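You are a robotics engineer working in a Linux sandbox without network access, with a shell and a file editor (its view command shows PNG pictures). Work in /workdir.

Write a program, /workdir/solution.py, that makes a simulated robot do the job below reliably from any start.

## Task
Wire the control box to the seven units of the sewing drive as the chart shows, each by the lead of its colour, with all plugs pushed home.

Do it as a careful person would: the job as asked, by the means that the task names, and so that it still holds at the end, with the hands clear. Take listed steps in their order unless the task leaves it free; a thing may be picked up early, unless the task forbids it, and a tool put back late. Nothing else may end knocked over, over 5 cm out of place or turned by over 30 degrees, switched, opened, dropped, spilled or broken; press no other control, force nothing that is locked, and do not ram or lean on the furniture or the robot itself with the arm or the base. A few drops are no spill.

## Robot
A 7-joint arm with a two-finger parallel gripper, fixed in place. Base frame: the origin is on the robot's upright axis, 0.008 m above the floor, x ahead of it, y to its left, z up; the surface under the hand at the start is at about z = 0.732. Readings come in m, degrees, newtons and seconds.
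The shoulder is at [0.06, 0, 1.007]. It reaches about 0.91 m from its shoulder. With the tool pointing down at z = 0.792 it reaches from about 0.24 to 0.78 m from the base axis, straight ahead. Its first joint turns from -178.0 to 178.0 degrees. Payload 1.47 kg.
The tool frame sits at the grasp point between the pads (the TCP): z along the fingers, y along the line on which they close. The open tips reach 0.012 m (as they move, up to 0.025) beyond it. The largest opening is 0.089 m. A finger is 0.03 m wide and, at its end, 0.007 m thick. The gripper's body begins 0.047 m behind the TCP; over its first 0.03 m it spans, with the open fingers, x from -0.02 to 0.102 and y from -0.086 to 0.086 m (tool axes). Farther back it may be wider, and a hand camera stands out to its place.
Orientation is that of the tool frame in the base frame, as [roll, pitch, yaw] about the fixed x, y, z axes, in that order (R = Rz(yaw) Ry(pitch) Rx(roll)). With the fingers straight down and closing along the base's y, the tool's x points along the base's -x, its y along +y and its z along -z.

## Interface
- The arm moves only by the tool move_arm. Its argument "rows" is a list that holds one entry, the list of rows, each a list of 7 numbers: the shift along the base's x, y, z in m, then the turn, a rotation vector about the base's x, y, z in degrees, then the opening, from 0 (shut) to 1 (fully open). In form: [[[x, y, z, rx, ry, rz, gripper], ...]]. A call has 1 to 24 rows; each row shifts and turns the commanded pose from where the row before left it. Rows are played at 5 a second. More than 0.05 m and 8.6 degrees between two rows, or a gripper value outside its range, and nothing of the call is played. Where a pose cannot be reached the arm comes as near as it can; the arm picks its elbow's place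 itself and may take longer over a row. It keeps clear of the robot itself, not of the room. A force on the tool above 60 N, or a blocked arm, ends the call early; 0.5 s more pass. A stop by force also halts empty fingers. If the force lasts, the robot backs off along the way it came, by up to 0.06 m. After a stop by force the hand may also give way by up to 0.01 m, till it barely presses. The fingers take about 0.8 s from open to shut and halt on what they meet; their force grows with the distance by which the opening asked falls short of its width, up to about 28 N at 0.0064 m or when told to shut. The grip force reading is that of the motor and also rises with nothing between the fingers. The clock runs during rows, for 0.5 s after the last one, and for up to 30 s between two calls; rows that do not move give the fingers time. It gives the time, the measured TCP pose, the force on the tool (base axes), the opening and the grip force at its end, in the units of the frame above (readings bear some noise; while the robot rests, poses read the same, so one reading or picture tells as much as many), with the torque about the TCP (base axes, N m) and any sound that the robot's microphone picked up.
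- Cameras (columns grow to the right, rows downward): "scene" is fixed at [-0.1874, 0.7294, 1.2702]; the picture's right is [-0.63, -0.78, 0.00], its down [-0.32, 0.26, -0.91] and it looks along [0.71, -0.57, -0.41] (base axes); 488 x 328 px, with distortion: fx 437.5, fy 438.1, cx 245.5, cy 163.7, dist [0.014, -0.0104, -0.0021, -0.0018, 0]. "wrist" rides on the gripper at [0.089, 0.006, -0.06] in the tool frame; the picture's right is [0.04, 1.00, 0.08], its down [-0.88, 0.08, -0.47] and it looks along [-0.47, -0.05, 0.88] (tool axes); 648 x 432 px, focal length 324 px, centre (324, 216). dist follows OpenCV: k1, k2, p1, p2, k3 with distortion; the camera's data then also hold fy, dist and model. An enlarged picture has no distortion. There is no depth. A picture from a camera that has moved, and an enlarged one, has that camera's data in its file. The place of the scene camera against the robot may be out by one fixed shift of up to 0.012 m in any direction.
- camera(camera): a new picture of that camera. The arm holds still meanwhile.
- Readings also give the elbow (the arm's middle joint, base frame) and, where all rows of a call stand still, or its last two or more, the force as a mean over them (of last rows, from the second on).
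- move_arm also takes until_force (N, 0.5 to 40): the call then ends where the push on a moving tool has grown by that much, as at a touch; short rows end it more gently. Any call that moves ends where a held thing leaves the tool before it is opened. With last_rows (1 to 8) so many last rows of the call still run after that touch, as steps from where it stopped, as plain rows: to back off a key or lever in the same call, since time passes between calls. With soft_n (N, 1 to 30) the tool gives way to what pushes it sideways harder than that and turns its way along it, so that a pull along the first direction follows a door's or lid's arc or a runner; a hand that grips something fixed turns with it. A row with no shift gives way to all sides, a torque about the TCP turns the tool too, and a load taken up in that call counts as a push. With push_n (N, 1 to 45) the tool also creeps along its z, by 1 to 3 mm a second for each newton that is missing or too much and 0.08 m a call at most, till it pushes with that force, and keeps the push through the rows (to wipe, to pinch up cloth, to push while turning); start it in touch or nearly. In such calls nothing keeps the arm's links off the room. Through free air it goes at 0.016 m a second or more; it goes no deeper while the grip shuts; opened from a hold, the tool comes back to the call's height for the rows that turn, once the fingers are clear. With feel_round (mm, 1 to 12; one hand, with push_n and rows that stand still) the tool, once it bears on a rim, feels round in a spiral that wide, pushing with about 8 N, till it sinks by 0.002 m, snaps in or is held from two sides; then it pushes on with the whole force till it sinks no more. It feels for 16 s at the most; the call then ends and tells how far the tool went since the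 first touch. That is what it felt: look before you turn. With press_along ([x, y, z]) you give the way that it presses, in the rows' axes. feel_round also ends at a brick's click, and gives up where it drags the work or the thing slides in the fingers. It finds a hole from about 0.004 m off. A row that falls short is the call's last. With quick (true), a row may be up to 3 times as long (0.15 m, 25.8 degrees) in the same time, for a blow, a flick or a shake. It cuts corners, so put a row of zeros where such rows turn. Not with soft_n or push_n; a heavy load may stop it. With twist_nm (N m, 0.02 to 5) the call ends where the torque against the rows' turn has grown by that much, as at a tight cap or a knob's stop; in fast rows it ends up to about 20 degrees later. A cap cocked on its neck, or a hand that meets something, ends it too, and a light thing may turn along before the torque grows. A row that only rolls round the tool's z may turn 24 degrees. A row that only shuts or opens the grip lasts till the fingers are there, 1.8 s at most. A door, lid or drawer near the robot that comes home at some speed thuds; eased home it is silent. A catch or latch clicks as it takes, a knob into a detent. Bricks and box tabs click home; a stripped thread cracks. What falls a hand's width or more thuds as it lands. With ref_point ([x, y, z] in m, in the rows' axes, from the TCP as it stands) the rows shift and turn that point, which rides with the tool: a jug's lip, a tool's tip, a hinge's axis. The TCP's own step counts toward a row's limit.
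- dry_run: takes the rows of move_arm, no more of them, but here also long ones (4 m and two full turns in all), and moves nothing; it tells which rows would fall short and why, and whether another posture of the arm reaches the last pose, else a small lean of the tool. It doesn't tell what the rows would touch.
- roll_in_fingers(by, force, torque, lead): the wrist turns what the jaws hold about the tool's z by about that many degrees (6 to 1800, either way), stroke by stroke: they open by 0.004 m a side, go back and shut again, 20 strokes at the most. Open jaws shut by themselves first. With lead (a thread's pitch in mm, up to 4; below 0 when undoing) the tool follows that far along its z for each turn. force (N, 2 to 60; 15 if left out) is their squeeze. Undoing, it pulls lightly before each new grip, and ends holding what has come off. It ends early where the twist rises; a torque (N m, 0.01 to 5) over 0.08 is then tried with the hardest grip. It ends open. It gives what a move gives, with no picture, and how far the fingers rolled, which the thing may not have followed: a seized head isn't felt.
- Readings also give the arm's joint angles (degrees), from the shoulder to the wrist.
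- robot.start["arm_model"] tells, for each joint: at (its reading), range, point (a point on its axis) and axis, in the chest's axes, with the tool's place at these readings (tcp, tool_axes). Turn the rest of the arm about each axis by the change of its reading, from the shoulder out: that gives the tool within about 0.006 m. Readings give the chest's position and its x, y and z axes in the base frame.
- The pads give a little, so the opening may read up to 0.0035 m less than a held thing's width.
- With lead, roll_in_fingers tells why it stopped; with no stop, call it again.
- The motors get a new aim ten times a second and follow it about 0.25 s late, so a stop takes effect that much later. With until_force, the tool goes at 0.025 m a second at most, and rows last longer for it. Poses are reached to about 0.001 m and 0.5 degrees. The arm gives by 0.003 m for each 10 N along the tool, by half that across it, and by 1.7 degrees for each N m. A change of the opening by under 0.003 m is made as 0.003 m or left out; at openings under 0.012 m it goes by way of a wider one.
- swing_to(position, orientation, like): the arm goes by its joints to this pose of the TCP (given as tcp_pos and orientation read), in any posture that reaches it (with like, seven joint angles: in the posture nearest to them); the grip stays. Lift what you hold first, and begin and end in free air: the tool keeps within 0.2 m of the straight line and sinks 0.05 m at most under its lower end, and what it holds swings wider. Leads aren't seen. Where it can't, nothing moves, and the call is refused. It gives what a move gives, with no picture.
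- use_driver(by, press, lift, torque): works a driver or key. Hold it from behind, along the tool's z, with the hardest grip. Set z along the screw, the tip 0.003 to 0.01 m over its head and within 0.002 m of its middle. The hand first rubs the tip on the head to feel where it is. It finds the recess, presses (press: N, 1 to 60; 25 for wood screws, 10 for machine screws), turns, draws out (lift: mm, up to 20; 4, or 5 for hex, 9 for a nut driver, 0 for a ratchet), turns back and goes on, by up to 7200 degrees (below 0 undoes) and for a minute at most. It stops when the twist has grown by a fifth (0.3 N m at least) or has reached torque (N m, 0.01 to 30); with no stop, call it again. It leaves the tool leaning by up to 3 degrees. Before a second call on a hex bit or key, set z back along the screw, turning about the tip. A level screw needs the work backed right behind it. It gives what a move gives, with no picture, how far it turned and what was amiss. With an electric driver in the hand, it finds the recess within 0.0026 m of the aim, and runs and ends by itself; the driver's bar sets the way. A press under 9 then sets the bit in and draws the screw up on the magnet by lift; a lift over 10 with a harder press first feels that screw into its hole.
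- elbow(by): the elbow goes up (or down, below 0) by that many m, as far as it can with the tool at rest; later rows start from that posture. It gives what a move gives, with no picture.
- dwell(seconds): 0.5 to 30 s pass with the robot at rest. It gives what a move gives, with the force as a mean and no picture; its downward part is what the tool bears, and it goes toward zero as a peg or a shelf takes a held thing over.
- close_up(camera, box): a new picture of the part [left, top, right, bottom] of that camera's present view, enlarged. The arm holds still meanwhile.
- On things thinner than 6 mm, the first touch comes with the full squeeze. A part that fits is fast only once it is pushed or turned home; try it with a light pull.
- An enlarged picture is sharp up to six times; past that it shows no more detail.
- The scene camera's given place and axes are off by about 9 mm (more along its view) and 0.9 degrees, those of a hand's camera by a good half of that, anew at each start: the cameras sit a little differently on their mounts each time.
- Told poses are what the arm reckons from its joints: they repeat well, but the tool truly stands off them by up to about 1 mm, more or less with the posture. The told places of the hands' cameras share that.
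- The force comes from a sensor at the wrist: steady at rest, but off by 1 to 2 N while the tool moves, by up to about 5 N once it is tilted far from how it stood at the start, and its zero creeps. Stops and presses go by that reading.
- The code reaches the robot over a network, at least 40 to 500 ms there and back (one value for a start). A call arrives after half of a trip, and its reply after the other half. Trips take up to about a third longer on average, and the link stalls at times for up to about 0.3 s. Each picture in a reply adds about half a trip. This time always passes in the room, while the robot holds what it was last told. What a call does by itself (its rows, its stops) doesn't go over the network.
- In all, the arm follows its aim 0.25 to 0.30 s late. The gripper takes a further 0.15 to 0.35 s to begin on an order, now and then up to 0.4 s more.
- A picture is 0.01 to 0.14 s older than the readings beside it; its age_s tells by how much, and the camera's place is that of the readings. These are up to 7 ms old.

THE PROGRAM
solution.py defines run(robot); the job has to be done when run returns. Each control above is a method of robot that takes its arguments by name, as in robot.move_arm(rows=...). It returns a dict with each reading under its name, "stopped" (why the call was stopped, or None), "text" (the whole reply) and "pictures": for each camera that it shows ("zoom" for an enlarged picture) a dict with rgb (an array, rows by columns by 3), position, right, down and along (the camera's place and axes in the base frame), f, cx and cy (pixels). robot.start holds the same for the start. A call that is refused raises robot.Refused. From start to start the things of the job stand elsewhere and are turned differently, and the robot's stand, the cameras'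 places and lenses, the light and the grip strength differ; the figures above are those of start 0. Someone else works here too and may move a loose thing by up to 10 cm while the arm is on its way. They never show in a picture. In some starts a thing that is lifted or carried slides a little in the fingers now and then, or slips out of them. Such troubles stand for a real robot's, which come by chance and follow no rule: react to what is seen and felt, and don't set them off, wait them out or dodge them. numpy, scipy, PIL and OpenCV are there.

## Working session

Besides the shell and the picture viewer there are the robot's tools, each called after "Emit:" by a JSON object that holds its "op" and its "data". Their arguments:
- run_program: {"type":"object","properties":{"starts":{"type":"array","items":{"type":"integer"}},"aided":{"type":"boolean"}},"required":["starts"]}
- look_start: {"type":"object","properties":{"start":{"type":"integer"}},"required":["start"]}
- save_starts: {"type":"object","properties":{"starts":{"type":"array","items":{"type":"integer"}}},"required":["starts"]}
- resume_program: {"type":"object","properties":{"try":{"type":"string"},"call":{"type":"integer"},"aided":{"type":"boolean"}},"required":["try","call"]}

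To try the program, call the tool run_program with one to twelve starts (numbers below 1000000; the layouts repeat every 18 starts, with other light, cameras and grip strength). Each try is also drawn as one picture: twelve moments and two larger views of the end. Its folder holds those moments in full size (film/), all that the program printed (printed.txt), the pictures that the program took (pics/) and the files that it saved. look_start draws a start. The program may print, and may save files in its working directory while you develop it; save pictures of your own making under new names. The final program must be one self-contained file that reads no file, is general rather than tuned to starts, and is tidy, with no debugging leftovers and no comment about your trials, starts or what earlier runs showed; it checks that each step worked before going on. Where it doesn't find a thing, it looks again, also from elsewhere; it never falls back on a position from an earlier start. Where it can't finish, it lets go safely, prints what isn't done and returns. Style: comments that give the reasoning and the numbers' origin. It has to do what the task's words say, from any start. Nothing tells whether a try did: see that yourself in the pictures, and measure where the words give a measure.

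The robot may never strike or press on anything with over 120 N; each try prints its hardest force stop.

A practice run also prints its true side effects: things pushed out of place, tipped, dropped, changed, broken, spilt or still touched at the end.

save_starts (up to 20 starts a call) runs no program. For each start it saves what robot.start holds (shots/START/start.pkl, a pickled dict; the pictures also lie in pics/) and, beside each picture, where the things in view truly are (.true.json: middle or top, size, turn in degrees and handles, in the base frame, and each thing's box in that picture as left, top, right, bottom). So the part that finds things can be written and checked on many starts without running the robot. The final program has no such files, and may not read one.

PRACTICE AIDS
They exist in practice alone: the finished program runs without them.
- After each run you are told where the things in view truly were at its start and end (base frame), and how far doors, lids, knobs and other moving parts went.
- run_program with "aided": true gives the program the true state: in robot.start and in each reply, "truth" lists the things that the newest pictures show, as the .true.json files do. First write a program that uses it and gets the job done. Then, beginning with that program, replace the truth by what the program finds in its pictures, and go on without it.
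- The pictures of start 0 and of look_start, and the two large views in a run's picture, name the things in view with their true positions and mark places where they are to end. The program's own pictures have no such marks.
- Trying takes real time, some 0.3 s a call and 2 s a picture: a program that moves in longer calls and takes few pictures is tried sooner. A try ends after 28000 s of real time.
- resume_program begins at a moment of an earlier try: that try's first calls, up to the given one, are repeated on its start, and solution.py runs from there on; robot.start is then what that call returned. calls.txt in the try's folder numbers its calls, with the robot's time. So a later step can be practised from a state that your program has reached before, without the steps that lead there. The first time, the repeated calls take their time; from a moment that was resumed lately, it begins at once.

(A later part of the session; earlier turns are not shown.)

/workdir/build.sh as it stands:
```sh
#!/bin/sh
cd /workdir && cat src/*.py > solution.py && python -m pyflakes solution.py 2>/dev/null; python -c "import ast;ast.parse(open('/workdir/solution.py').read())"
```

```bash
cd /workdir && cat src/h_job.py src/z_dev.py
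```

```text
class Job:
    def __init__(self, robot):
        self.arm = Arm(robot)
        self.sockets, self.loose = [], {}
        self.mistaken, self.failed = [], []   # things that were no plugs after all, and grasps that came to nothing
        self.bench = self.hand = self.palette = self.layout = None

    # Looking

    def overview(self):
        """Pictures from straight above that cover the bench, taken from the end that the hand is nearer to."""
        above = np.array([*self.arm.aim[:2], max(self.arm.aim[2], self.bench.origin[2] + 0.16)])
        self.arm.travel(self.arm.within_reach(above, hand_axes(self.arm.side), 0.02), lean=UPRIGHT)
        self.arm.opening = FULL_OPENING   # out of the camera's way
        way = 1 if self.bench.locate(self.arm.aim)[0] > 0 else -1
        views = []
        for left in (0.33, 0.0, -0.33):
            self.arm.aim_camera(self.bench.at(way * left, 0.16, 0), 0.37, 0, 2)
            views.append(self.arm.look())
        return views

    def plugs_in(self, scene, socket):
        """The plugs of a socket's lead in a picture, but for any that is in a socket."""
        plugs = scene.plugs(socket.colour, socket.kind)
        for other in self.sockets:
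            if (other.filled or other.half_in) and other.colour == socket.colour:
                seen_at = scene.view.on_plane(scene.view.pixel(other.place - self.bench.inward * 0.016), self.bench.at(0, 0, 0.006))
                plugs = [plug for plug in plugs if np.linalg.norm(plug.middle - seen_at) > 0.025]
        return plugs

    def check_seated(self, socket, scenes):
        """Whether a plug is in the socket, and how far: a tug on a cord may have pulled it out again."""
        home = Plug(socket.colour, socket.kind, self.bench.size).at(socket.place - self.bench.inward * 0.014 * self.bench.size, self.bench.facing)
        scenes, socket.half_in = [scene for scene in scenes if scene.view.shows(socket.place, 5)], None
        if not (scenes or not self.open_sockets() or socket.misses and not socket.filled):
            return
        for last_look in (not scenes, True):
            if last_look:
                self.arm.aim_camera(socket.place - self.bench.inward * 0.06, 0.3, 0, 10)
                scenes.append(Scene(self.arm.look(), self.bench, self.palette))
            fits = [scene.fit(home, (-2, 0, 2), np.arange(-0.012, 0.0031, 0.0005), np.linspace(-0.002, 0.002, 9)) for scene in scenes]
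            log("seated" if socket.filled else "seatedno", socket.name, socket.colour, [(round(f.score, 2), round(float((f.middle - home.middle) @ home.ahead) * 1e3, 1)) for f in fits])  # DEV
            # A plug scores over 0.6 and an empty socket under 0.25. These pictures place a plug to within 2 mm.
            gap = min(((home.middle - plug.middle) @ home.ahead for plug in fits if plug.score > 0.42), default=np.inf)
            # A cord across its front makes it seem to stand out, so each time that it is pushed home anew it is trusted further.
            if socket.filled and gap < 0.0035 * (1 + socket.doubts):
                return
            if last_look or not socket.filled:
                break
        if socket.filled: log("UNSEATED", socket.name)  # DEV
        socket.filled, socket.doubts = False, socket.doubts + socket.filled
        if gap < np.inf and max(plug.score for plug in fits) > 0.55 and socket.waits < 3:
            socket.half_in = home.at(home.middle - home.ahead * gap, home.pointing)

    def is_mistaken(self, plug):
        return any(p.colour == plug.colour and np.linalg.norm(p.middle - plug.middle) < 0.012 for p in self.mistaken)

    def take_stock(self, views):
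        scenes = [Scene(view, self.bench, self.palette) for view in views]
        self.layout, self.loose = Layout(self.bench), {}
        for scene in scenes:
            self.layout.add(scene)
        for socket in self.sockets:
            self.check_seated(socket, scenes)
        self.bench.plugged = [self.bench.locate(s.place)[0] for s in self.sockets if s.filled]
        for colour, socket in {s.colour: s for s in self.open_sockets()}.items():
            kept, wanted = [], len(self.open_sockets(colour))
            for plug in sorted((p for scene in scenes for p in self.plugs_in(scene, socket)), key=lambda p: -p.score):
                if plug.score > 0.55 and not self.is_mistaken(plug) and all(np.linalg.norm(plug.middle - p.middle) > 0.02 for p in kept):
                    kept.append(plug)
            if len(kept) < wanted:
                # A plug that is in a gap, under other leads or over the edge is where its cord ends.
                end = self.layout.far_end(colour, kept[0].middle if kept else socket.mate.place)
                if end:
                    kept.append(Plug(colour, socket.kind, self.bench.size).at(*end))
            self.loose[colour] = kept[:wanted]
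        log("stock", {c: [(*self.bench.locate(p.middle)[:2].round(3).tolist(), round(wrap(p.pointing - self.bench.facing)), round(p.score, 2)) for p in ps] for c, ps in self.loose.items()})  # DEV

    def look_closely(self, colour_socket, middle, side):
        """The plug near a place, from a hand's width above it. None if there is none."""
        # The camera stands 0.089 from the hand's axis. It should look down steeply, and not from behind the faces.
        left, out, _ = self.bench.locate(middle - heading(side) * 0.035)
        target = self.bench.at(left, max(out, 0.05, 0.082 * heading(side) @ self.bench.inward), 0)
        twist = np.clip(wrap(side - bearing(target)), -165, 165)
        side = bearing(target) + twist
        for tilt in range(0, 41, 10):   # leaning outward lengthens the reach
            lean = heading(-90 - twist) * tilt
            axes = hand_axes(side, lean)
            place = target + axes[:, 2] * 0.135 / axes[2, 2]
            if self.arm.spare_reach(place, axes) > 0.005:
                break
        self.arm.travel(self.arm.within_reach(place, axes), side, lean, 0.02)
        for zoom in (2.4, 1.3):
            scene = Scene(self.arm.look(middle, zoom), self.bench, self.palette)
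            self.layout.add(scene, newer=True)
            plugs = [plug for plug in self.plugs_in(scene, colour_socket) if plug.score > 0.45]
            log("close", colour_socket.colour, [(self.bench.locate(p.middle).round(4).tolist(), round(wrap(p.pointing - self.bench.facing)), round(p.score, 2), p.roll) for p in plugs])  # DEV
            if plugs:
                return max(plugs, key=lambda plug: plug.score - 3 * np.linalg.norm(plug.middle - middle))
        return None

    def feel_bench(self):
        """The bench's height, by a touch on a bare patch."""
        left, out, _ = np.moveaxis(self.bench.locate(self.layout.grid), -1, 0)
        merit = np.minimum(self.layout.room(), 0.035) - 0.02 * np.abs(left) - 0.05 * np.abs(out - 0.14) - (np.abs(out - 0.18) > 0.1)
        spot = self.layout.grid[np.unravel_index(merit.argmax(), merit.shape)]
        self.arm.travel(spot + UP * 0.06, self.bench.facing, UPRIGHT, 0.018)
        self.arm.move(spot + UP * 0.036)
        if self.arm.move(spot + UP * 0.005, until_force=3):
            raise Trouble("the bench is not where the pictures put it")
        self.arm.ease()
        top = self.arm.place[2] - TIP - 0.0006
        log("bench felt", top - self.bench.origin[2])  # DEV
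        self.arm.shift(UP * 0.06)
        return top

    # Choosing

    def open_sockets(self, colour=None):
        return [s for s in self.sockets if not s.filled and colour in (None, s.colour)]

    def choose(self):
        """The next plug and its socket.

        Leads near the faces go first, before cords hang over them. A lead's left end goes to its left
        socket, and of the two ends the one goes first that shoves the other less: the cords are stiff.
        """
        options = []
        for colour, plugs in self.loose.items():
            sockets = sorted(self.open_sockets(colour), key=lambda s: s.place @ self.bench.left)
            plugs = sorted(plugs, key=lambda p: (p.middle + 0.03 * p.ahead) @ self.bench.left)
            if len(plugs) == 1 and len(sockets) == 2:
                sockets = [sockets[int(plugs[0].ahead @ self.bench.left > 0)]]
            nearest = min((self.bench.locate(p.middle)[1] for p in plugs), default=0)
            for plug, socket in zip(plugs, sockets):
                push = sum(np.linalg.norm(p.middle - plug.middle) - np.linalg.norm(p.middle - socket.place) for p in plugs if p is not plug)
                cost = nearest + 0.1 * self.bench.locate(plug.middle)[1] + 0.05 * max(push, -0.3 * push) - 0.1 * socket.mate.filled + 0.1 * socket.waits + 0.01 * socket.misses
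                # A socket that is only reached by way of its mate goes first of all, while there is room beside that.
                if len(sockets) == 2:
                    cost += (pitch_for(self.arm, self.bench, socket.mate) is None) - (pitch_for(self.arm, self.bench, socket) is None)
                if socket.misses < 12:
                    options.append((cost, plug, socket))
        return min(options, key=lambda option: option[0])[1:] if options else (None, None)

    # Making room

    def spot_merit(self, plug, socket, middles, pointings):
        """How good these places are for a plug to be picked up from."""
        spine = middles[:, None] + np.linspace(-0.028, 0.028, 7)[:, None] * heading(pointings)[:, None]
        _, out, _ = np.moveaxis(self.bench.locate(spine), -1, 0)
        merit = np.minimum(self.layout.room(plug.colour)[self.layout.cells(spine)].min(1), 0.03)
        if socket.turns:
            # Upright loops in its cord have rolled it, and they go when the lead is stretched. Rolling it by hand needs room.
            ends = [socket.mate.place] if socket.mate.filled else [other.middle for other in self.loose[plug.colour]]
            end = max(ends, key=lambda place: np.linalg.norm(place - plug.middle), default=plug.middle)
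            merit += 0.3 * np.minimum(np.linalg.norm(middles - end, axis=1), SLACK + 0.1) + 0.15 * np.minimum(out.min(1), 0.18)
        merit -= np.maximum(0, 0.085 - out.min(1)) + 2 * np.maximum(0, out.max(1) - self.bench.depth + 0.04)
        merit -= np.maximum(0, np.linalg.norm((middles - self.arm.shoulder)[:, :2], axis=1) - 0.67)
        merit -= 0.002 * np.maximum(0, np.abs(wrap(pointings - np.degrees(np.arctan2(middles[:, 1], middles[:, 0])))) - 150)
        return merit

    def within_slack(self, socket, places, length):
        mate = socket.mate
        return np.linalg.norm(places - mate.place, axis=1) < length if mate.filled else np.ones(len(places), bool)

    def failures_at(self, point, radius):
        return sum(np.linalg.norm((grasp.point - point)[:2]) < radius for grasp in self.failed)

    def relocate(self, grasp, height, least_width, pivot, shift, turn_by):
        """Grip a lead and lay it elsewhere. Returns whether it got there."""
        if not self.hand.take(grasp, 0.6 * grasp.width, height) or self.arm.width < least_width:
            self.hand.let_go(grasp.opening, -grasp.way_in)
        elif self.hand.set_down(grasp, pivot, shift, turn_by):
            return True
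        self.failed.append(grasp)
        return False

    def move_by_body(self, plug, socket):
        """Lay the plug where the fingers have room. Returns where to look for it, or None if it cannot be had by its body."""
        options = []
        for along in (0, 0.008, 0.014, 0.02, -0.008, -0.016) if plug.score else ():
            grasps = (Grasp(self.bench, plug.middle + along * plug.ahead, plug.pointing + back, plug.width, pitch, roll)
                      for pitch, roll in attitudes((0, 15, 30), 24) for back in (0, 180))
            grasp = next((g for g in grasps if g.possible(self.arm)), None)
            if grasp and (along >= 0 or grasp.pitch == 0):
                clutter = grasp.clutter(self.layout, plug.colour)
                options.append((clutter + 2500 * abs(along) + 3 * abs(grasp.roll) + 250 * self.failures_at(grasp.point, 0.005), clutter, grasp))
        cost, clutter, grasp = min(options, key=lambda option: option[0], default=(np.inf, 0, None))
        if cost > 500 + 400 * socket.misses:
            return None
        steps = np.arange(-0.14, 0.141, 0.01)
        ahead, aside, turn_by = (a.ravel() for a in np.meshgrid(steps, steps, np.arange(-60.0, 61.0, 20.0)))
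        shifts = ahead[:, None] * plug.ahead + aside[:, None] * plug.across
        # The cord should trail behind the plug, or it would push the plug about once that is let go.
        merit = self.spot_merit(plug, socket, plug.middle + shifts, plug.pointing + turn_by) - 0.06 * np.hypot(ahead, aside) - 0.1 * np.maximum(0, -ahead)
        merit -= 1e-4 * np.abs(turn_by - np.degrees(np.arctan2(aside, ahead + 0.15))) + (np.hypot(ahead, aside) < 0.015)
        merit -= ~self.within_slack(socket, plug.middle + shifts, SLACK + 0.03)
        merit -= np.abs(wrap(grasp.side - bearing(grasp.place)) + turn_by) > 160
        best = merit.argmax()
        log("by body", cost, clutter, float((grasp.point - plug.middle) @ plug.ahead), self.bench.locate(plug.middle + shifts[best]), turn_by[best], merit[best])  # DEV
        over_cords = clutter > 12 and abs(grasp.roll) <= 4 and not grasp.pitch
        if self.relocate(grasp, 0.005 * over_cords, 0.008, plug.middle, shifts[best], turn_by[best]):
            return plug.middle + shifts[best], plug.pointing + turn_by[best]
        return plug.middle, plug.pointing

    def best_pull(self, plug, socket, trail, index):
        """For a grip at this point of the cord: the merit of the best pull, its shift and turn, and where it leaves the plug."""
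        ways, lengths = (a.ravel() for a in np.meshgrid(np.arange(0, 360, 15), np.arange(0.04, 0.23, 0.02)))
        shifts = heading(ways) * lengths[:, None]
        # Each piece of the cord follows the one before it.
        chain = np.array([point for point, _, _ in trail[index::-4]] + [plug.middle])
        links = np.linalg.norm(np.diff(chain, axis=0), axis=1)
        chains, drawn = np.repeat(chain[None], len(shifts), 0), np.zeros(len(shifts))
        for _ in range(30):
            chains[:, 0] += shifts / 30
            for k, link in enumerate(links):
                gap = chains[:, k + 1] - chains[:, k]
                chains[:, k + 1] = chains[:, k] + gap * link / np.linalg.norm(gap, axis=1, keepdims=True)
            drawn += np.linalg.norm(gap, axis=1) - link
        pointings, trailing = (np.degrees(np.arctan2(gap[:, 1], gap[:, 0])) for gap in (chains[:, -1] - chains[:, -2], chains[:, 1] - chains[:, 0]))
        _, out, _ = self.bench.locate(chains[:, 0]).T
        merit = self.spot_merit(plug, socket, chains[:, -1], pointings) - 0.05 * lengths - 0.3 * (np.linalg.norm(chains[:, -1] - plug.middle, axis=1) < 0.03)
        # It is a gain to get the plug out from under the leads that cross it or its cord.
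        line = np.array([plug.middle + plug.ahead * along for along in np.arange(0.025, -0.021, -0.005)] + [point for point, _, _ in trail[:index]])
        crossed = np.cumsum(self.layout.taken(plug.colour)[self.layout.cells(line)])
        merit += 0.003 * np.minimum(np.interp(drawn, 0.005 * np.arange(len(line)), crossed), 10)
        merit -= (out < 0.08) | (out > self.bench.depth - 0.04) | ~self.within_slack(socket, chains[:, 0], SLACK - 0.005 * index)
        merit -= np.linalg.norm((chains[:, 0] - self.arm.shoulder)[:, :2], axis=1) > 0.68
        # The rest of the cord is stiff enough to shove the other plug about, and a plug in a gap only comes straight out.
        merit -= (0.05 if socket.mate.filled else 0.2) * np.maximum(0, -shifts @ heading(trail[min(index + 10, len(trail) - 1)][1]))
        if self.bench.locate(plug.shoulder + plug.ahead * plug.pin)[1] < 0 and plug.ahead @ self.bench.inward > 0.5:
            merit -= np.abs(shifts @ self.bench.left)
        best = merit.argmax()
        return merit[best], shifts[best], np.clip(wrap(trailing[best] - trail[index][1]), -60, 60), (chains[best, -1], pointings[best])

    def move_by_cord(self, plug, socket):
        """Draw the plug into the open by its cord. Returns where to look for it, or None if the cord cannot be had."""
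        trail, options = self.layout.follow(plug), []
        for index in range(4, len(trail), 2):
            point, way, seen = trail[index]
            point = np.array([*point[:2], self.bench.origin[2] + CORD / 2])
            grasps = (Grasp(self.bench, point, way + back, CORD + 0.003, 0, roll) for _, roll in attitudes((0,), 12) for back in (0, 180))
            grasp = next((g for g in grasps if seen and g.possible(self.arm)), None)
            if grasp:
                cost = 3e-4 * index + 1e-3 * abs(grasp.roll) + 4e-4 * grasp.clutter(self.layout, plug.colour) + 0.05 * self.failures_at(point, 0.025)
                # Toward a socket the cord rises off the bench, and is not where it seems to be.
                options.append((cost + 0.004 * max(0, index - 60) * socket.mate.filled, index, grasp))
        pulls = [(*self.best_pull(plug, socket, trail, index), cost, grasp) for cost, index, grasp in sorted(options)[:8]]
        pulls = [pull for pull in pulls if pull[0] > -0.9]
        if not pulls:
            return None
        merit, shift, turn_by, end, cost, grasp = max(pulls, key=lambda pull: pull[0] - pull[4])
        twist = wrap(grasp.side - bearing(grasp.place))
        turn_by = np.clip(turn_by, -150 - twist, 150 - twist)
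        log("by cord", self.bench.locate(grasp.point), shift @ self.bench.basis.T, self.bench.locate(end[0]), turn_by, merit, cost)  # DEV
        return end if self.relocate(grasp, 0.0, 0.001, grasp.point, shift, turn_by) else (plug.middle, plug.pointing)

    def covered(self, plug):
        """The area in square millimetres of other leads that lie over the plug."""
        along, aside = np.arange(-plug.length / 2 - 0.006, plug.length / 2 + plug.pin, 0.001), np.arange(-0.003, 0.0031, 0.001)
        cells = self.layout.cells(plug.middle + along[:, None, None] * plug.ahead + aside[:, None] * plug.across)
        other = sum(layer[cells] * (along[:, None] < plug.length / 2 - 0.002 if name == "white" else 1)
                    for name, layer in self.layout.maps.items() if name != plug.colour)
        return int(np.sum(other > 0.5))

    def station_for(self, socket):
        """The socket itself or, if it is out of reach for a grip taken on the bench, a free one of its kind."""
        return next((s for s in (socket, socket.mate, *self.sockets)
                     if s.kind == socket.kind and not s.filled and pitch_for(self.arm, self.bench, s)), None)

    def grasp_for(self, plug, socket, least_pitch):
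        """The grasp for plugging in, or None if there is no room for it."""
        options = (plug_grasp(self.bench, plug.laid_flat(), pitch, roll)
                   for pitch, roll in attitudes({least_pitch, max(least_pitch, 17)}, 0 if plug.kind == "flat" else 16))
        grasp = next((g for g in options if g.possible(self.arm)), None)
        log("plan", least_pitch, plug.roll == 90, grasp and (grasp.pitch, grasp.roll, grasp.clutter(self.layout, plug.colour)), self.covered(plug))  # DEV
        # A cord along a whole finger makes about 130 square millimetres. Mostly it rolls aside, or can be drawn aside.
        return grasp if grasp and grasp.clutter(self.layout, plug.colour) <= 200 + 20 * socket.misses else None

    def roll_for(self, plug, socket):
        """The first and last grasp for rolling a flat plug off its narrow side, or None if there is no room.

        Past 55 degrees the knuckles would meet the bench. In case the cord is twisted, the tries go either way in turn.
        """
        sleeve = plug.middle - plug.ahead * (plug.length / 2 + 0.0175)
        for way in (-1) ** socket.turns * np.array([1, -1]):
            for side, sign in ((plug.pointing, way), (plug.pointing + 180, -way)):
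                first, last = Grasp(self.bench, sleeve, side, 0.009, 0, -24 * sign), Grasp(self.bench, sleeve, side, 0.006, 0, 53 * sign)
                if first.possible(self.arm) and last.possible(self.arm) and first.clutter(self.layout, plug.colour) < 60 + 20 * socket.misses:
                    return first, last
        return None

    def find_again(self, plug, socket):
        """A plug that has been moved to about this place: as it is seen from close by, or else where it seems to be."""
        seen = self.look_closely(socket, plug.middle, plug.pointing)
        if seen is None:
            self.take_stock(self.overview())
            plug = min(self.loose[socket.colour], key=lambda p: np.linalg.norm(p.middle - plug.middle), default=None)
            seen = plug and self.look_closely(socket, plug.middle, plug.pointing)
        return seen, plug

    def make_room(self, plug, socket, cord_first):
        """Bring a plug into the open. Returns it where it should lie now, or None if neither it nor its cord can be had."""
        for way in (self.move_by_body, self.move_by_cord)[::-1 if cord_first else 1]:
            moved = way(plug, socket)
            if moved:
                return plug.at(*moved)
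        return None

    def wire(self, plug, socket):
        """One attempt at a socket: free the plug if need be, pick it up and plug it in. Returns whether it is home."""
        station = self.station_for(socket)
        if station is None:
            return False
        seen, fumbles, felt_on_edge = self.look_closely(socket, plug.middle, plug.pointing), 0, False
        for attempt in range(socket.misses, socket.misses + 6):
            if seen is None and plug.score > 0:
                self.mistaken.append(plug)
                return False
            plug = seen or plug
            covered = self.covered(plug) >= 12 + 6 * attempt
            ready = seen and fumbles < 2 and not covered
            on_edge = plug.roll == 90 or felt_on_edge
            socket.turns, felt_on_edge = socket.turns + on_edge, False
            # For a flat plug on its narrow side, the lead is stretched first. Two tries at rolling it follow.
            if ready and on_edge and socket.turns % 3 != 1 and (grasps := self.roll_for(plug, socket)):
                self.hand.roll_over(*grasps)
            elif ready and not on_edge and (grasp := self.grasp_for(plug, socket, pitch_for(self.arm, self.bench, station))):
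                down = self.hand.take(grasp)
                if down and self.hand.holds(grasp.width):
                    return self.hand.plug_in(plug.laid_flat(), grasp, socket, station)
                felt_on_edge = plug.kind == "flat" and down and 0.009 < self.arm.width < 0.019
                self.hand.let_go(grasp.opening + 0.003, -grasp.way_in)
                # A wrong grip is worth a second try on the spot; a place where the fingers do not get down is not.
                fumbles += 0 if felt_on_edge else 2 - down
            else:
                # What lies under other leads is drawn out by its cord. Every third time the other way goes first.
                plug, fumbles = self.make_room(plug, socket, covered != (attempt % 3 == 2)), 0
            seen, plug = self.find_again(plug, socket) if plug else (None, None)
            if plug is None:
                break
        return False

    def prepare(self):
        """Find the sockets, read the chart and measure the bench. Returns pictures of the leads."""
        survey = Survey(self.arm)
        survey.run()
        self.bench = survey.bench
        views = self.overview()
        self.bench.find_edge(views)
        self.palette = Palette(self.bench, views)
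        self.take_stock(views)
        depth = self.bench.depth
        survey.adjust(self.feel_bench())
        self.bench, self.sockets = survey.bench, survey.sockets()
        self.bench.depth = depth
        self.hand = Hand(self.arm, self.bench)
        return [view.correct(self.arm.fix) for view in views]

    def next_step(self, views):
        """See how things stand and work on one socket. Returns False when there is nothing left to try."""
        self.take_stock(views)
        dump(f"stock{self.arm.reading['time']:06.0f}", (views, self.bench, self.palette, [(s.name, s.place, s.colour, s.kind, s.filled) for s in self.sockets]))  # DEV
        if self.arm.reading["time"] > 2500: return False  # DEV
        plug, socket = next(((s.half_in, s) for s in self.sockets if s.half_in), None) or self.choose()
        if plug is None:
            return False
        log("=====", self.arm.reading["time"], socket.name, socket.colour)  # DEV
        self.hand.tug = min(8 + 2 * socket.misses, 14)
        try:
            socket.filled = self.hand.reseat(plug, socket) if socket.half_in else self.wire(plug, socket)
        finally:
            # A socket that was missed steps back till another one is done, which may have made room.
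            socket.misses, socket.waits = socket.misses + (not socket.filled), socket.waits + 1
            for other in self.sockets if socket.filled else ():
                other.waits = 0
        return True

    def run(self):
        views = self.prepare()
        for _ in range(60):
            try:
                if not self.next_step(views or self.overview()):
                    break
            except Caught as caught:
                self.hand.get_clear(*caught.args)
            views = None


def run(robot):
    job = Job(robot)
    try:
        job.run()
    except (Trouble, Caught, robot.Refused) as trouble:
        print("Stopped:", "the hand met something" if isinstance(trouble, Caught) else trouble)
        if job.hand:
            job.arm.note_pose()
            job.hand.get_clear(job.arm.aim, job.arm.side, job.arm.lean)
    if not job.sockets:
        print("Not done: no lead is plugged in.")
    for socket in job.open_sockets():
        print(f"Not done: the {socket.colour} lead is not in {socket.name}.")

def log(*a):  # DEV
    with open("log.txt", "a") as f:  # DEV
        print(*[np.round(x, 4).tolist() if isinstance(x, np.ndarray) else round(float(x), 4) if isinstance(x, float) else x for x in a], file=f)  # DEV
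def trace(tag, r, options=""):  # DEV
    skip = ('stopped', 'text', 'time', 'tcp_pos', 'orientation', 'contact_force', 'moment', 'grip_width', 'finger_force', 'joint angles', 'elbow', 'chest position', 'chest axes', 'truth', 'pictures', 'arm_model', "joints allow a turn about the tool's z of", 'mean force')  # DEV
    log("   ", tag, r['time'], r['tcp_pos'], r['orientation'], 'F', r['contact_force'], 'M', r['moment'], 'w', r['grip_width'], [round(a) for a in r['joint angles']], options or "", (r['stopped'] or '')[:50], {k: v for k, v in r.items() if k not in skip and not k.startswith('stopped')} or "")  # DEV
def dump(name, x):  # DEV
    import pickle, types  # DEV
    def conv(o):  # DEV
        if isinstance(o, (list, tuple)): return [conv(a) for a in o]  # DEV
        if isinstance(o, dict): return {k: conv(a) for k, a in o.items()}  # DEV
        if hasattr(o, "__dict__"): return {"__c": type(o).__name__, **{k: conv(a) for k, a in o.__dict__.items() if k not in ("arm", "robot")}}  # DEV
        return o  # DEV
    x = conv(x)  # DEV
    pickle.dump(x, open(name + ".pkl", "wb"))  # DEV
```

```bash
cd /workdir && sed -i 's/0.15 \* np.minimum(out.min(1), 0.18)/0.15 * np.minimum(out.min(1), 0.22)/' src/h_job.py && rm -rf src_v5 && cp -r src src_v5 && ./build.sh && tail -5 solution.py; df -h /workdir | tail -1; du -sh runs
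```

```text
        if isinstance(o, dict): return {k: conv(a) for k, a in o.items()}  # DEV
        if hasattr(o, "__dict__"): return {"__c": type(o).__name__, **{k: conv(a) for k, a in o.__dict__.items() if k not in ("arm", "robot")}}  # DEV
        return o  # DEV
    x = conv(x)  # DEV
    pickle.dump(x, open(name + ".pkl", "wb"))  # DEV
/dev/vda        252G  7.7G   74G  10% /
6.3G	runs
```

Emit:
{"op": "run_program", "data": {"starts": [36,37,38,39,41,42,43,47,49,50,52,53]}}

```text
start 36: the program ran to its end; ended at 1514 s after 972 calls; force stops 1, the hardest at 64 N; side effects: none; picture: runs/034_start36/film.png
truly, at the start (base frame, m): blue lead middle [0.546, 0.271, 0.735]; blue plug middle [0.523, 0.527, 0.738], turned 3.0 degrees; blue plug middle [0.57, 0.018, 0.738], turned -167.0 degrees; green lead middle [0.526, 0.038, 0.735]; green plug middle [0.55, 0.294, 0.738], turned -12.0 degrees; green plug middle [0.506, -0.219, 0.738], turned 175.0 degrees; yellow lead middle [0.336, 0.112, 0.735]; yellow plug middle [0.335, 0.359, 0.738], turned 19.0 degrees; yellow plug middle [0.324, -0.121, 0.738], turned -134.0 degrees; red lead middle [0.478, 0.101, 0.737]; red plug middle [0.438, 0.344, 0.738], turned 18.0 degrees; red plug middle [0.413, -0.133, 0.738], turned 139.0 degrees; white lead middle [0.372, 0.014, 0.735]; white plug middle [0.393, 0.27, 0.738], turned -4.0 degrees; white plug middle [0.359, -0.241, 0.738], turned 178.0 degrees; orange lead middle [0.476, 0.194, 0.735]
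truly, at the end (base frame, m): blue lead middle [0.476, 0.287, 0.75]; blue plug middle [0.563, 0.468, 0.776], turned -86.0 degrees; blue plug middle [0.576, 0.198, 0.776], turned -87.0 degrees; green lead middle [0.456, 0.179, 0.749]; green plug middle [0.573, 0.278, 0.776], turned -88.0 degrees; green plug middle [0.578, 0.163, 0.776], turned -87.0 degrees; yellow lead middle [0.449, 0.25, 0.753]; yellow plug middle [0.569, 0.363, 0.776], turned -88.0 degrees; yellow plug middle [0.579, 0.129, 0.776], turned -88.0 degrees; red lead middle [0.468, -0.037, 0.752]; red plug middle [0.579, 0.094, 0.776], turned -88.0 degrees; red plug middle [0.59, -0.171, 0.776], turned -88.0 degrees; white lead middle [0.476, -0.099, 0.755]; white plug middle [0.58, 0.059, 0.777], turned -87.0 degrees; white plug middle [0.594, -0.246, 0.776], turned -88.0 degrees; orange lead middle [0.482, -0.002, 0.752]

start 37: the program ran to its end; ended at 1553 s after 840 calls; force stops 1, the hardest at 121 N; side effects: none; picture: runs/034_start37/film.png
truly, at the start (base frame, m): blue lead middle [0.411, 0.346, 0.742]; blue plug middle [0.485, 0.586, 0.744], turned -35.0 degrees; blue plug middle [0.428, 0.105, 0.744], turned -151.0 degrees; green lead middle [0.554, 0.264, 0.741]; green plug middle [0.581, 0.504, 0.744], turned 21.0 degrees; green plug middle [0.515, 0.02, 0.744], turned -173.0 degrees; yellow lead middle [0.355, 0.339, 0.742]; yellow plug middle [0.329, 0.58, 0.744], turned 44.0 degrees; yellow plug middle [0.308, 0.088, 0.745], turned 162.0 degrees; red lead middle [0.516, 0.174, 0.742]; red plug middle [0.579, 0.399, 0.744], turned -38.0 degrees; red plug middle [0.531, -0.064, 0.744], turned 151.0 degrees; white lead middle [0.33, 0.233, 0.741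]; white plug middle [0.328, 0.488, 0.744], turned 0.0 degrees; white plug middle [0.329, -0.022, 0.744], turned -180.0 degrees; orange lead middle [0.426, 0.262, 0.743]
truly, at the end (base frame, m): blue lead middle [0.504, 0.48, 0.757]; blue plug middle [0.632, 0.632, 0.781], turned -96.0 degrees; blue plug middle [0.601, 0.36, 0.781], turned -97.0 degrees; green lead middle [0.508, 0.331, 0.759]; green plug middle [0.611, 0.443, 0.781], turned -96.0 degrees; green plug middle [0.598, 0.326, 0.781], turned -96.0 degrees; yellow lead middle [0.521, 0.364, 0.767]; yellow plug middle [0.621, 0.527, 0.781], turned -96.0 degrees; yellow plug middle [0.594, 0.292, 0.781], turned -96.0 degrees; red lead middle [0.474, 0.102, 0.756]; red plug middle [0.588, 0.26, 0.78], turned -96.0 degrees; red plug middle [0.558, -0.004, 0.78], turned -97.0 degrees; white lead middle [0.462, 0.097, 0.762]; white plug middle [0.585, 0.226, 0.781], turned -97.0 degrees; white plug middle [0.55, -0.078, 0.781], turned -97.0 degrees; orange lead middle [0.447, 0.15, 0.757]

start 38: the program ran to its end; ended at 1545 s after 834 calls; force stops 0; side effects: none; picture: runs/034_start38/film.png
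truly, at the start (base frame, m): blue lead middle [0.51, 0.142, 0.751]; blue plug middle [0.479, 0.388, 0.754], turned 28.0 degrees; blue plug middle [0.51, -0.109, 0.754], turned 169.0 degrees; green lead middle [0.601, -0.075, 0.753]; green plug middle [0.657, 0.171, 0.754], turned -29.0 degrees; green plug middle [0.546, -0.321, 0.754], turned 151.0 degrees; yellow lead middle [0.426, 0.058, 0.751]; yellow plug middle [0.455, 0.313, 0.754], turned -10.0 degrees; yellow plug middle [0.36, -0.188, 0.754], turned 154.0 degrees; red lead middle [0.503, -0.124, 0.751]; red plug middle [0.477, 0.121, 0.754], turned 22.0 degrees; red plug middle [0.456, -0.369, 0.754], turned -176.0 degrees; white lead middle [0.383, -0.001, 0.751]; white plug middle [0.43, 0.247, 0.754], turned -4.0 degrees; white plug middle [0.334, -0.25, 0.754], turned 174.0 degrees; orange lead middle [0.581, 0.0, 0.751]
truly, at the end (base frame, m): blue lead middle [0.556, 0.26, 0.766]; blue plug middle [0.686, 0.384, 0.791], turned -96.0 degrees; blue plug middle [0.662, 0.113, 0.791], turned -96.0 degrees; green lead middle [0.554, 0.111, 0.77]; green plug middle [0.669, 0.195, 0.791], turned -95.0 degrees; green plug middle [0.659, 0.079, 0.791], turned -95.0 degrees; yellow lead middle [0.543, 0.176, 0.768]; yellow plug middle [0.677, 0.279, 0.791], turned -95.0 degrees; yellow plug middle [0.656, 0.045, 0.791], turned -95.0 degrees; red lead middle [0.525, -0.098, 0.765]; red plug middle [0.651, 0.011, 0.791], turned -95.0 degrees; red plug middle [0.627, -0.253, 0.791], turned -95.0 degrees; white lead middle [0.528, -0.159, 0.771]; white plug middle [0.648, -0.024, 0.791], turned -95.0 degrees; white plug middle [0.62, -0.328, 0.791], turned -95.0 degrees; orange lead middle [0.53, -0.066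, 0.768]

start 39: the program ran to its end; ended at 1426 s after 905 calls; force stops 0; side effects: none; picture: runs/034_start39/film.png
truly, at the start (base frame, m): blue lead middle [0.423, 0.167, 0.742]; blue plug middle [0.416, 0.413, 0.745], turned -28.0 degrees; blue plug middle [0.412, -0.082, 0.745], turned 168.0 degrees; green lead middle [0.589, 0.022, 0.742]; green plug middle [0.595, 0.28, 0.745], turned -2.0 degrees; green plug middle [0.581, -0.236, 0.745], turned 178.0 degrees; yellow lead middle [0.387, 0.228, 0.742]; yellow plug middle [0.392, 0.469, 0.745], turned -35.0 degrees; yellow plug middle [0.375, -0.022, 0.745], turned 173.0 degrees; red lead middle [0.548, 0.132, 0.742]; red plug middle [0.599, 0.352, 0.745], turned -50.0 degrees; red plug middle [0.578, -0.116, 0.745], turned 179.0 degrees; white lead middle [0.346, 0.11, 0.742]; white plug middle [0.347, 0.355, 0.745], turned 23.0 degrees; white plug middle [0.336, -0.139, 0.745], turned -165.0 degrees; orange lead middle [0.523, 0.325, 0.742]
truly, at the end (base frame, m): blue lead middle [0.491, 0.397, 0.76]; blue plug middle [0.612, 0.533, 0.782], turned -91.0 degrees; blue plug middle [0.609, 0.262, 0.783], turned -91.0 degrees; green lead middle [0.512, 0.21, 0.765]; green plug middle [0.61, 0.343, 0.782], turned -91.0 degrees; green plug middle [0.609, 0.227, 0.782], turned -90.0 degrees; yellow lead middle [0.485, 0.311, 0.76]; yellow plug middle [0.611, 0.428, 0.782], turned -91.0 degrees; yellow plug middle [0.609, 0.193, 0.783], turned -91.0 degrees; red lead middle [0.496, 0.04, 0.758]; red plug middle [0.606, 0.158, 0.782], turned -91.0 degrees; red plug middle [0.603, -0.107, 0.782], turned -91.0 degrees; white lead middle [0.493, -0.031, 0.761]; white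 plug middle [0.606, 0.123, 0.782], turned -91.0 degrees; white plug middle [0.603, -0.182, 0.782], turned -91.0 degrees; orange lead middle [0.485, 0.044, 0.756]

start 41: the program ran to its end; ended at 1889 s after 1133 calls; force stops 0; side effects: none; picture: runs/034_start41/film.png
truly, at the start (base frame, m): blue lead middle [0.427, 0.23, 0.739]; blue plug middle [0.523, 0.461, 0.741], turned -29.0 degrees; blue plug middle [0.394, -0.019, 0.741], turned 176.0 degrees; green lead middle [0.527, 0.122, 0.739]; green plug middle [0.514, 0.366, 0.741], turned 10.0 degrees; green plug middle [0.568, -0.124, 0.741], turned -167.0 degrees; yellow lead middle [0.374, 0.284, 0.738]; yellow plug middle [0.384, 0.542, 0.741], turned -3.0 degrees; yellow plug middle [0.36, 0.027, 0.741], turned 177.0 degrees; red lead middle [0.548, 0.005, 0.738]; red plug middle [0.589, 0.254, 0.741], turned -9.0 degrees; white lead middle [0.299, 0.055, 0.738]; white plug middle [0.299, 0.3, 0.741], turned -18.0 degrees; orange lead middle [0.476, 0.261, 0.738]; orange plug middle [0.477, 0.501, 0.741], turned -27.0 degrees; orange plug middle [0.528, 0.013, 0.741], turned -171.0 degrees
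truly, at the end (base frame, m): blue lead middle [0.48, 0.378, 0.754]; blue plug middle [0.606, 0.511, 0.777], turned -94.0 degrees; blue plug middle [0.59, 0.238, 0.777], turned -94.0 degrees; green lead middle [0.477, 0.241, 0.754]; green plug middle [0.595, 0.321, 0.777], turned -94.0 degrees; green plug middle [0.588, 0.204, 0.778], turned -93.0 degrees; yellow lead middle [0.469, 0.298, 0.756]; yellow plug middle [0.6, 0.406, 0.777], turned -93.0 degrees; yellow plug middle [0.586, 0.17, 0.778], turned -93.0 degrees; red lead middle [0.503, 0.057, 0.766]; red plug middle [0.582, 0.136, 0.777], turned -93.0 degrees; red plug middle [0.565, -0.128, 0.778], turned -95.0 degrees; white lead middle [0.463, -0.037, 0.755]; white plug middle [0.58, 0.102, 0.778], turned -93.0 degrees; white plug middle [0.562, -0.203, 0.777], turned -93.0 degrees; orange lead middle [0.468, 0.061, 0.752]

start 42: the program ran to its end; ended at 2555 s after 1476 calls; force stops 0; side effects: none; picture: runs/034_start42/film.png
truly, at the start (base frame, m): blue lead middle [0.406, 0.379, 0.743]; blue plug middle [0.299, 0.609, 0.746], turned 24.0 degrees; blue plug middle [0.58, 0.211, 0.746], turned -105.0 degrees; green lead middle [0.487, 0.399, 0.743]; green plug middle [0.352, 0.602, 0.746], turned 14.0 degrees; green plug middle [0.624, 0.199, 0.746], turned -172.0 degrees; yellow lead middle [0.29, 0.378, 0.745]; yellow plug middle [0.132, 0.58, 0.746], turned 43.0 degrees; yellow plug middle [0.435, 0.166, 0.746], turned -152.0 degrees; red lead middle [0.398, 0.306, 0.744]; red plug middle [0.244, 0.488, 0.746], turned -4.0 degrees; red plug middle [0.612, 0.175, 0.746], turned -110.0 degrees; white lead middle [0.451, 0.19, 0.745]; white plug middle [0.238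, 0.324, 0.746], turned 53.0 degrees; white plug middle [0.671, 0.09, 0.746], turned -89.0 degrees; orange lead middle [0.377, 0.408, 0.746]
truly, at the end (base frame, m): blue lead middle [0.373, 0.504, 0.766]; blue plug middle [0.306, 0.699, 0.783], turned -49.0 degrees; blue plug middle [0.478, 0.486, 0.783], turned -50.0 degrees; green lead middle [0.452, 0.403, 0.769]; green plug middle [0.426, 0.553, 0.782], turned -50.0 degrees; green plug middle [0.499, 0.461, 0.782], turned -52.0 degrees; yellow lead middle [0.403, 0.429, 0.759]; yellow plug middle [0.372, 0.618, 0.783], turned -49.0 degrees; yellow plug middle [0.521, 0.435, 0.783], turned -51.0 degrees; red lead middle [0.538, 0.226, 0.758]; red plug middle [0.54, 0.408, 0.782], turned -52.0 degrees; red plug middle [0.707, 0.202, 0.782], turned -51.0 degrees; white lead middle [0.578, 0.193, 0.76]; white plug middle [0.561, 0.382, 0.782], turned -51.0 degrees; white plug middle [0.754, 0.143, 0.782], turned -51.0 degrees; orange lead middle [0.511, 0.302, 0.758]
Not done: the purple lead is not in port 7.

start 43: the program ran to its end; ended at 1542 s after 931 calls; force stops 0; side effects: none; picture: runs/034_start43/film.png
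truly, at the start (base frame, m): blue lead middle [0.498, 0.195, 0.741]; blue plug middle [0.484, 0.451, 0.745], turned 4.0 degrees; blue plug middle [0.485, -0.061, 0.744], turned 176.0 degrees; green lead middle [0.581, 0.18, 0.741]; green plug middle [0.538, 0.435, 0.744], turned 9.0 degrees; green plug middle [0.62, -0.075, 0.744], turned -171.0 degrees; yellow lead middle [0.391, 0.239, 0.741]; yellow plug middle [0.354, 0.487, 0.744], turned -5.0 degrees; yellow plug middle [0.406, -0.016, 0.744], turned 170.0 degrees; red lead middle [0.536, 0.077, 0.741]; red plug middle [0.568, 0.33, 0.745], turned 1.0 degrees; red plug middle [0.497, -0.176, 0.744], turned 172.0 degrees; white lead middle [0.305, 0.056, 0.737]; white plug middle [0.343, 0.279, 0.744], turned -68.0 degrees; white plug middle [0.385, -0.18, 0.744], turned -147.0 degrees; orange lead middle [0.516, 0.31, 0.742]
truly, at the end (base frame, m): blue lead middle [0.483, 0.411, 0.756]; blue plug middle [0.592, 0.556, 0.782], turned -87.0 degrees; blue plug middle [0.608, 0.285, 0.782], turned -86.0 degrees; green lead middle [0.575, 0.246, 0.763]; green plug middle [0.604, 0.366, 0.782], turned -86.0 degrees; green plug middle [0.611, 0.251, 0.782], turned -86.0 degrees; yellow lead middle [0.482, 0.322, 0.759]; yellow plug middle [0.599, 0.451, 0.782], turned -87.0 degrees; yellow plug middle [0.61, 0.216, 0.782], turned -87.0 degrees; red lead middle [0.516, 0.069, 0.757]; red plug middle [0.612, 0.182, 0.782], turned -88.0 degrees; red plug middle [0.629, -0.083, 0.782], turned -85.0 degrees; white lead middle [0.516, -0.023, 0.759]; white plug middle [0.615, 0.147, 0.782], turned -87.0 degrees; white plug middle [0.634, -0.158, 0.782], turned -86.0 degrees; orange lead middle [0.518, 0.116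, 0.761]

start 47: the program ran to its end; ended at 1437 s after 869 calls; force stops 0; side effects: none; picture: runs/034_start47/film.png
truly, at the start (base frame, m): blue lead middle [0.207, 0.506, 0.754]; blue plug middle [0.031, 0.656, 0.755], turned 16.0 degrees; blue plug middle [0.437, 0.425, 0.755], turned -124.0 degrees; green lead middle [0.313, 0.439, 0.754]; green plug middle [0.111, 0.593, 0.755], turned 45.0 degrees; green plug middle [0.478, 0.266, 0.755], turned 178.0 degrees; yellow lead middle [0.121, 0.358, 0.753]; yellow plug middle [-0.08, 0.471, 0.755], turned 95.0 degrees; yellow plug middle [0.287, 0.175, 0.755], turned -114.0 degrees; red lead middle [0.305, 0.434, 0.754]; red plug middle [0.166, 0.642, 0.755], turned 59.0 degrees; red plug middle [0.447, 0.225, 0.755], turned -157.0 degrees; white lead middle [0.245, 0.256, 0.752]; white plug middle [0.036, 0.402, 0.755], turned 55.0 degrees; white plug middle [0.452, 0.107, 0.755], turned -125.0 degrees; orange lead middle [0.23, 0.481, 0.753]
truly, at the end (base frame, m): blue lead middle [0.1, 0.593, 0.769]; blue plug middle [0.026, 0.772, 0.791], turned -40.0 degrees; blue plug middle [0.235, 0.594, 0.791], turned -40.0 degrees; green lead middle [0.206, 0.496, 0.769]; green plug middle [0.171, 0.65, 0.791], turned -40.0 degrees; green plug middle [0.261, 0.573, 0.791], turned -40.0 degrees; yellow lead middle [0.18, 0.53, 0.773]; yellow plug middle [0.106, 0.705, 0.791], turned 140.0 degrees; yellow plug middle [0.286, 0.551, 0.791], turned -40.0 degrees; red lead middle [0.358, 0.346, 0.765]; red plug middle [0.309, 0.528, 0.791], turned -43.0 degrees; red plug middle [0.511, 0.356, 0.791], turned -39.0 degrees; white lead middle [0.369, 0.348, 0.775]; white plug middle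 [0.335, 0.506, 0.791], turned -41.0 degrees; white plug middle [0.569, 0.308, 0.791], turned -41.0 degrees; orange lead middle [0.323, 0.356, 0.766]

start 49: the program ran to its end; ended at 1280 s after 788 calls; force stops 0; side effects: none; picture: runs/034_start49/film.png
truly, at the start (base frame, m): blue lead middle [0.213, 0.513, 0.749]; blue plug middle [0.09, 0.724, 0.752], turned 4.0 degrees; blue plug middle [0.402, 0.345, 0.752], turned -116.0 degrees; green lead middle [0.388, 0.491, 0.749]; green plug middle [0.253, 0.7, 0.752], turned 43.0 degrees; green plug middle [0.565, 0.356, 0.752], turned -81.0 degrees; yellow lead middle [0.212, 0.408, 0.75]; yellow plug middle [0.031, 0.583, 0.752], turned 38.0 degrees; yellow plug middle [0.336, 0.189, 0.752], turned -161.0 degrees; red lead middle [0.402, 0.4, 0.749]; red plug middle [0.261, 0.613, 0.752], turned 34.0 degrees; red plug middle [0.55, 0.199, 0.752], turned -125.0 degrees; white lead middle [0.308, 0.28, 0.749]; white plug middle [0.115, 0.441, 0.752], turned 67.0 degrees; white plug middle [0.473, 0.088, 0.752], turned -128.0 degrees; orange lead middle [0.282, 0.548, 0.75]
truly, at the end (base frame, m): blue lead middle [0.163, 0.614, 0.765]; blue plug middle [0.153, 0.791, 0.789], turned -45.0 degrees; blue plug middle [0.345, 0.599, 0.789], turned -45.0 degrees; green lead middle [0.297, 0.51, 0.771]; green plug middle [0.288, 0.657, 0.789], turned -44.0 degrees; green plug middle [0.37, 0.575, 0.789], turned -45.0 degrees; yellow lead middle [0.224, 0.544, 0.767]; yellow plug middle [0.228, 0.717, 0.789], turned -45.0 degrees; yellow plug middle [0.394, 0.551, 0.789], turned -45.0 degrees; red lead middle [0.416, 0.372, 0.764]; red plug middle [0.417, 0.525, 0.789], turned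 -46.0 degrees; red plug middle [0.604, 0.338, 0.789], turned -45.0 degrees; white lead middle [0.468, 0.318, 0.77]; white plug middle [0.441, 0.501, 0.789], turned -45.0 degrees; white plug middle [0.658, 0.285, 0.789], turned -45.0 degrees; orange lead middle [0.418, 0.343, 0.765]

start 50: the program ran to its end; ended at 1611 s after 948 calls; force stops 0; side effects: none; picture: runs/034_start50/film.png
truly, at the start (base frame, m): blue lead middle [0.273, 0.337, 0.741]; blue plug middle [0.049, 0.458, 0.745], turned 55.0 degrees; blue plug middle [0.467, 0.18, 0.745], turned -141.0 degrees; green lead middle [0.513, 0.346, 0.742]; green plug middle [0.316, 0.505, 0.744], turned 65.0 degrees; green plug middle [0.683, 0.155, 0.744], turned -147.0 degrees; yellow lead middle [0.206, 0.302, 0.742]; yellow plug middle [0.003, 0.46, 0.744], turned 57.0 degrees; yellow plug middle [0.409, 0.143, 0.744], turned -125.0 degrees; red lead middle [0.543, 0.269, 0.742]; red plug middle [0.355, 0.428, 0.745], turned 59.0 degrees; red plug middle [0.705, 0.084, 0.744], turned -160.0 degrees; white lead middle [0.231, 0.2, 0.741]; white plug middle [0.074, 0.381, 0.745], turned 0.0 degrees; white plug middle [0.42, 0.032, 0.745], turned -135.0 degrees; orange lead middle [0.325, 0.434, 0.741]
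truly, at the end (base frame, m): blue lead middle [0.209, 0.477, 0.757]; blue plug middle [0.194, 0.655, 0.782], turned -44.0 degrees; blue plug middle [0.39, 0.467, 0.782], turned -43.0 degrees; green lead middle [0.344, 0.372, 0.758]; green plug middle [0.331, 0.523, 0.782], turned -44.0 degrees; green plug middle [0.415, 0.443, 0.782], turned -43.0 degrees; yellow lead middle [0.27, 0.409, 0.759]; yellow plug middle [0.27, 0.582, 0.782], turned -44.0 degrees; yellow plug middle [0.44, 0.419, 0.782], turned -44.0 degrees; red lead middle [0.488, 0.222, 0.761]; red plug middle [0.463, 0.393, 0.782], turned -43.0 degrees; red plug middle [0.654, 0.21, 0.782], turned -45.0 degrees; white lead middle [0.525, 0.179, 0.76]; white plug middle [0.488, 0.37, 0.782], turned -44.0 degrees; white plug middle [0.708, 0.158, 0.782], turned -44.0 degrees; orange lead middle [0.483, 0.232, 0.757]

start 52: the program ran to its end; ended at 1211 s after 720 calls; force stops 0; side effects: none; picture: runs/034_start52/film.png
truly, at the start (base frame, m): blue lead middle [0.516, 0.163, 0.752]; blue plug middle [0.558, 0.417, 0.755], turned -9.0 degrees; blue plug middle [0.467, -0.09, 0.755], turned 170.0 degrees; green lead middle [0.545, -0.027, 0.752]; green plug middle [0.585, 0.225, 0.755], turned -14.0 degrees; green plug middle [0.579, -0.266, 0.755], turned -141.0 degrees; yellow lead middle [0.504, 0.147, 0.753]; yellow plug middle [0.597, 0.384, 0.755], turned -7.0 degrees; yellow plug middle [0.398, -0.086, 0.755], turned 147.0 degrees; red lead middle [0.545, -0.088, 0.754]; red plug middle [0.552, 0.157, 0.755], turned -10.0 degrees; red plug middle [0.447, -0.303, 0.755], turned 134.0 degrees; white lead middle [0.367, -0.139, 0.752]; white plug middle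 [0.393, 0.1, 0.755], turned -29.0 degrees; white plug middle [0.42, -0.384, 0.755], turned -175.0 degrees; orange lead middle [0.603, 0.1, 0.752]
truly, at the end (base frame, m): blue lead middle [0.561, 0.245, 0.77]; blue plug middle [0.692, 0.372, 0.792], turned 85.0 degrees; blue plug middle [0.668, 0.101, 0.792], turned 85.0 degrees; green lead middle [0.548, 0.103, 0.769]; green plug middle [0.675, 0.183, 0.792], turned -95.0 degrees; green plug middle [0.665, 0.066, 0.792], turned -95.0 degrees; yellow lead middle [0.553, 0.172, 0.768]; yellow plug middle [0.683, 0.267, 0.792], turned -95.0 degrees; yellow plug middle [0.662, 0.033, 0.792], turned -95.0 degrees; red lead middle [0.539, -0.102, 0.769]; red plug middle [0.657, -0.001, 0.792], turned -95.0 degrees; red plug middle [0.634, -0.265, 0.792], turned -95.0 degrees; white lead middle [0.531, -0.18, 0.77]; white plug middle [0.654, -0.036, 0.792], turned -95.0 degrees; white plug middle [0.627, -0.34, 0.792], turned -95.0 degrees; orange lead middle [0.526, -0.105, 0.765]

start 53: the program ran to its end; ended at 1153 s after 749 calls; force stops 0; side effects: none; picture: runs/034_start53/film.png
truly, at the start (base frame, m): blue lead middle [0.392, -0.186, 0.735]; blue plug middle [0.57, 0.0, 0.738], turned -45.0 degrees; blue plug middle [0.204, -0.361, 0.74], turned 130.0 degrees; green lead middle [0.436, -0.288, 0.736]; green plug middle [0.629, -0.143, 0.738], turned -70.0 degrees; green plug middle [0.317, -0.502, 0.738], turned 126.0 degrees; yellow lead middle [0.337, -0.152, 0.735]; yellow plug middle [0.497, 0.049, 0.738], turned -38.0 degrees; yellow plug middle [0.151, -0.327, 0.738], turned 131.0 degrees; red lead middle [0.301, -0.329, 0.735]; red plug middle [0.467, -0.134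, 0.738], turned -41.0 degrees; red plug middle [0.133, -0.523, 0.738], turned 139.0 degrees; white lead middle [0.258, -0.198, 0.736]; white plug middle [0.391, 0.015, 0.738], turned -34.0 degrees; white plug middle [0.099, -0.394, 0.738], turned 124.0 degrees; orange lead middle [0.512, -0.165, 0.735]
truly, at the end (base frame, m): blue lead middle [0.556, -0.045, 0.751]; blue plug middle [0.735, -0.013, 0.775], turned -128.0 degrees; blue plug middle [0.564, -0.224, 0.775], turned -129.0 degrees; green lead middle [0.465, -0.161, 0.748]; green plug middle [0.616, -0.161, 0.775], turned -129.0 degrees; green plug middle [0.543, -0.251, 0.775], turned -129.0 degrees; yellow lead middle [0.493, -0.181, 0.761]; yellow plug middle [0.669, -0.095, 0.775], turned -128.0 degrees; yellow plug middle [0.521, -0.278, 0.775], turned -128.0 degrees; red lead middle [0.326, -0.331, 0.748]; red plug middle [0.498, -0.304, 0.775], turned -129.0 degrees; red plug middle [0.331, -0.51, 0.775], turned -129.0 degrees; white lead middle [0.323, -0.379, 0.755]; white plug middle [0.476, -0.331, 0.775], turned 53.0 degrees; white plug middle [0.284, -0.568, 0.775], turned 51.0 degrees; orange lead middle [0.365, -0.298, 0.75]
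```

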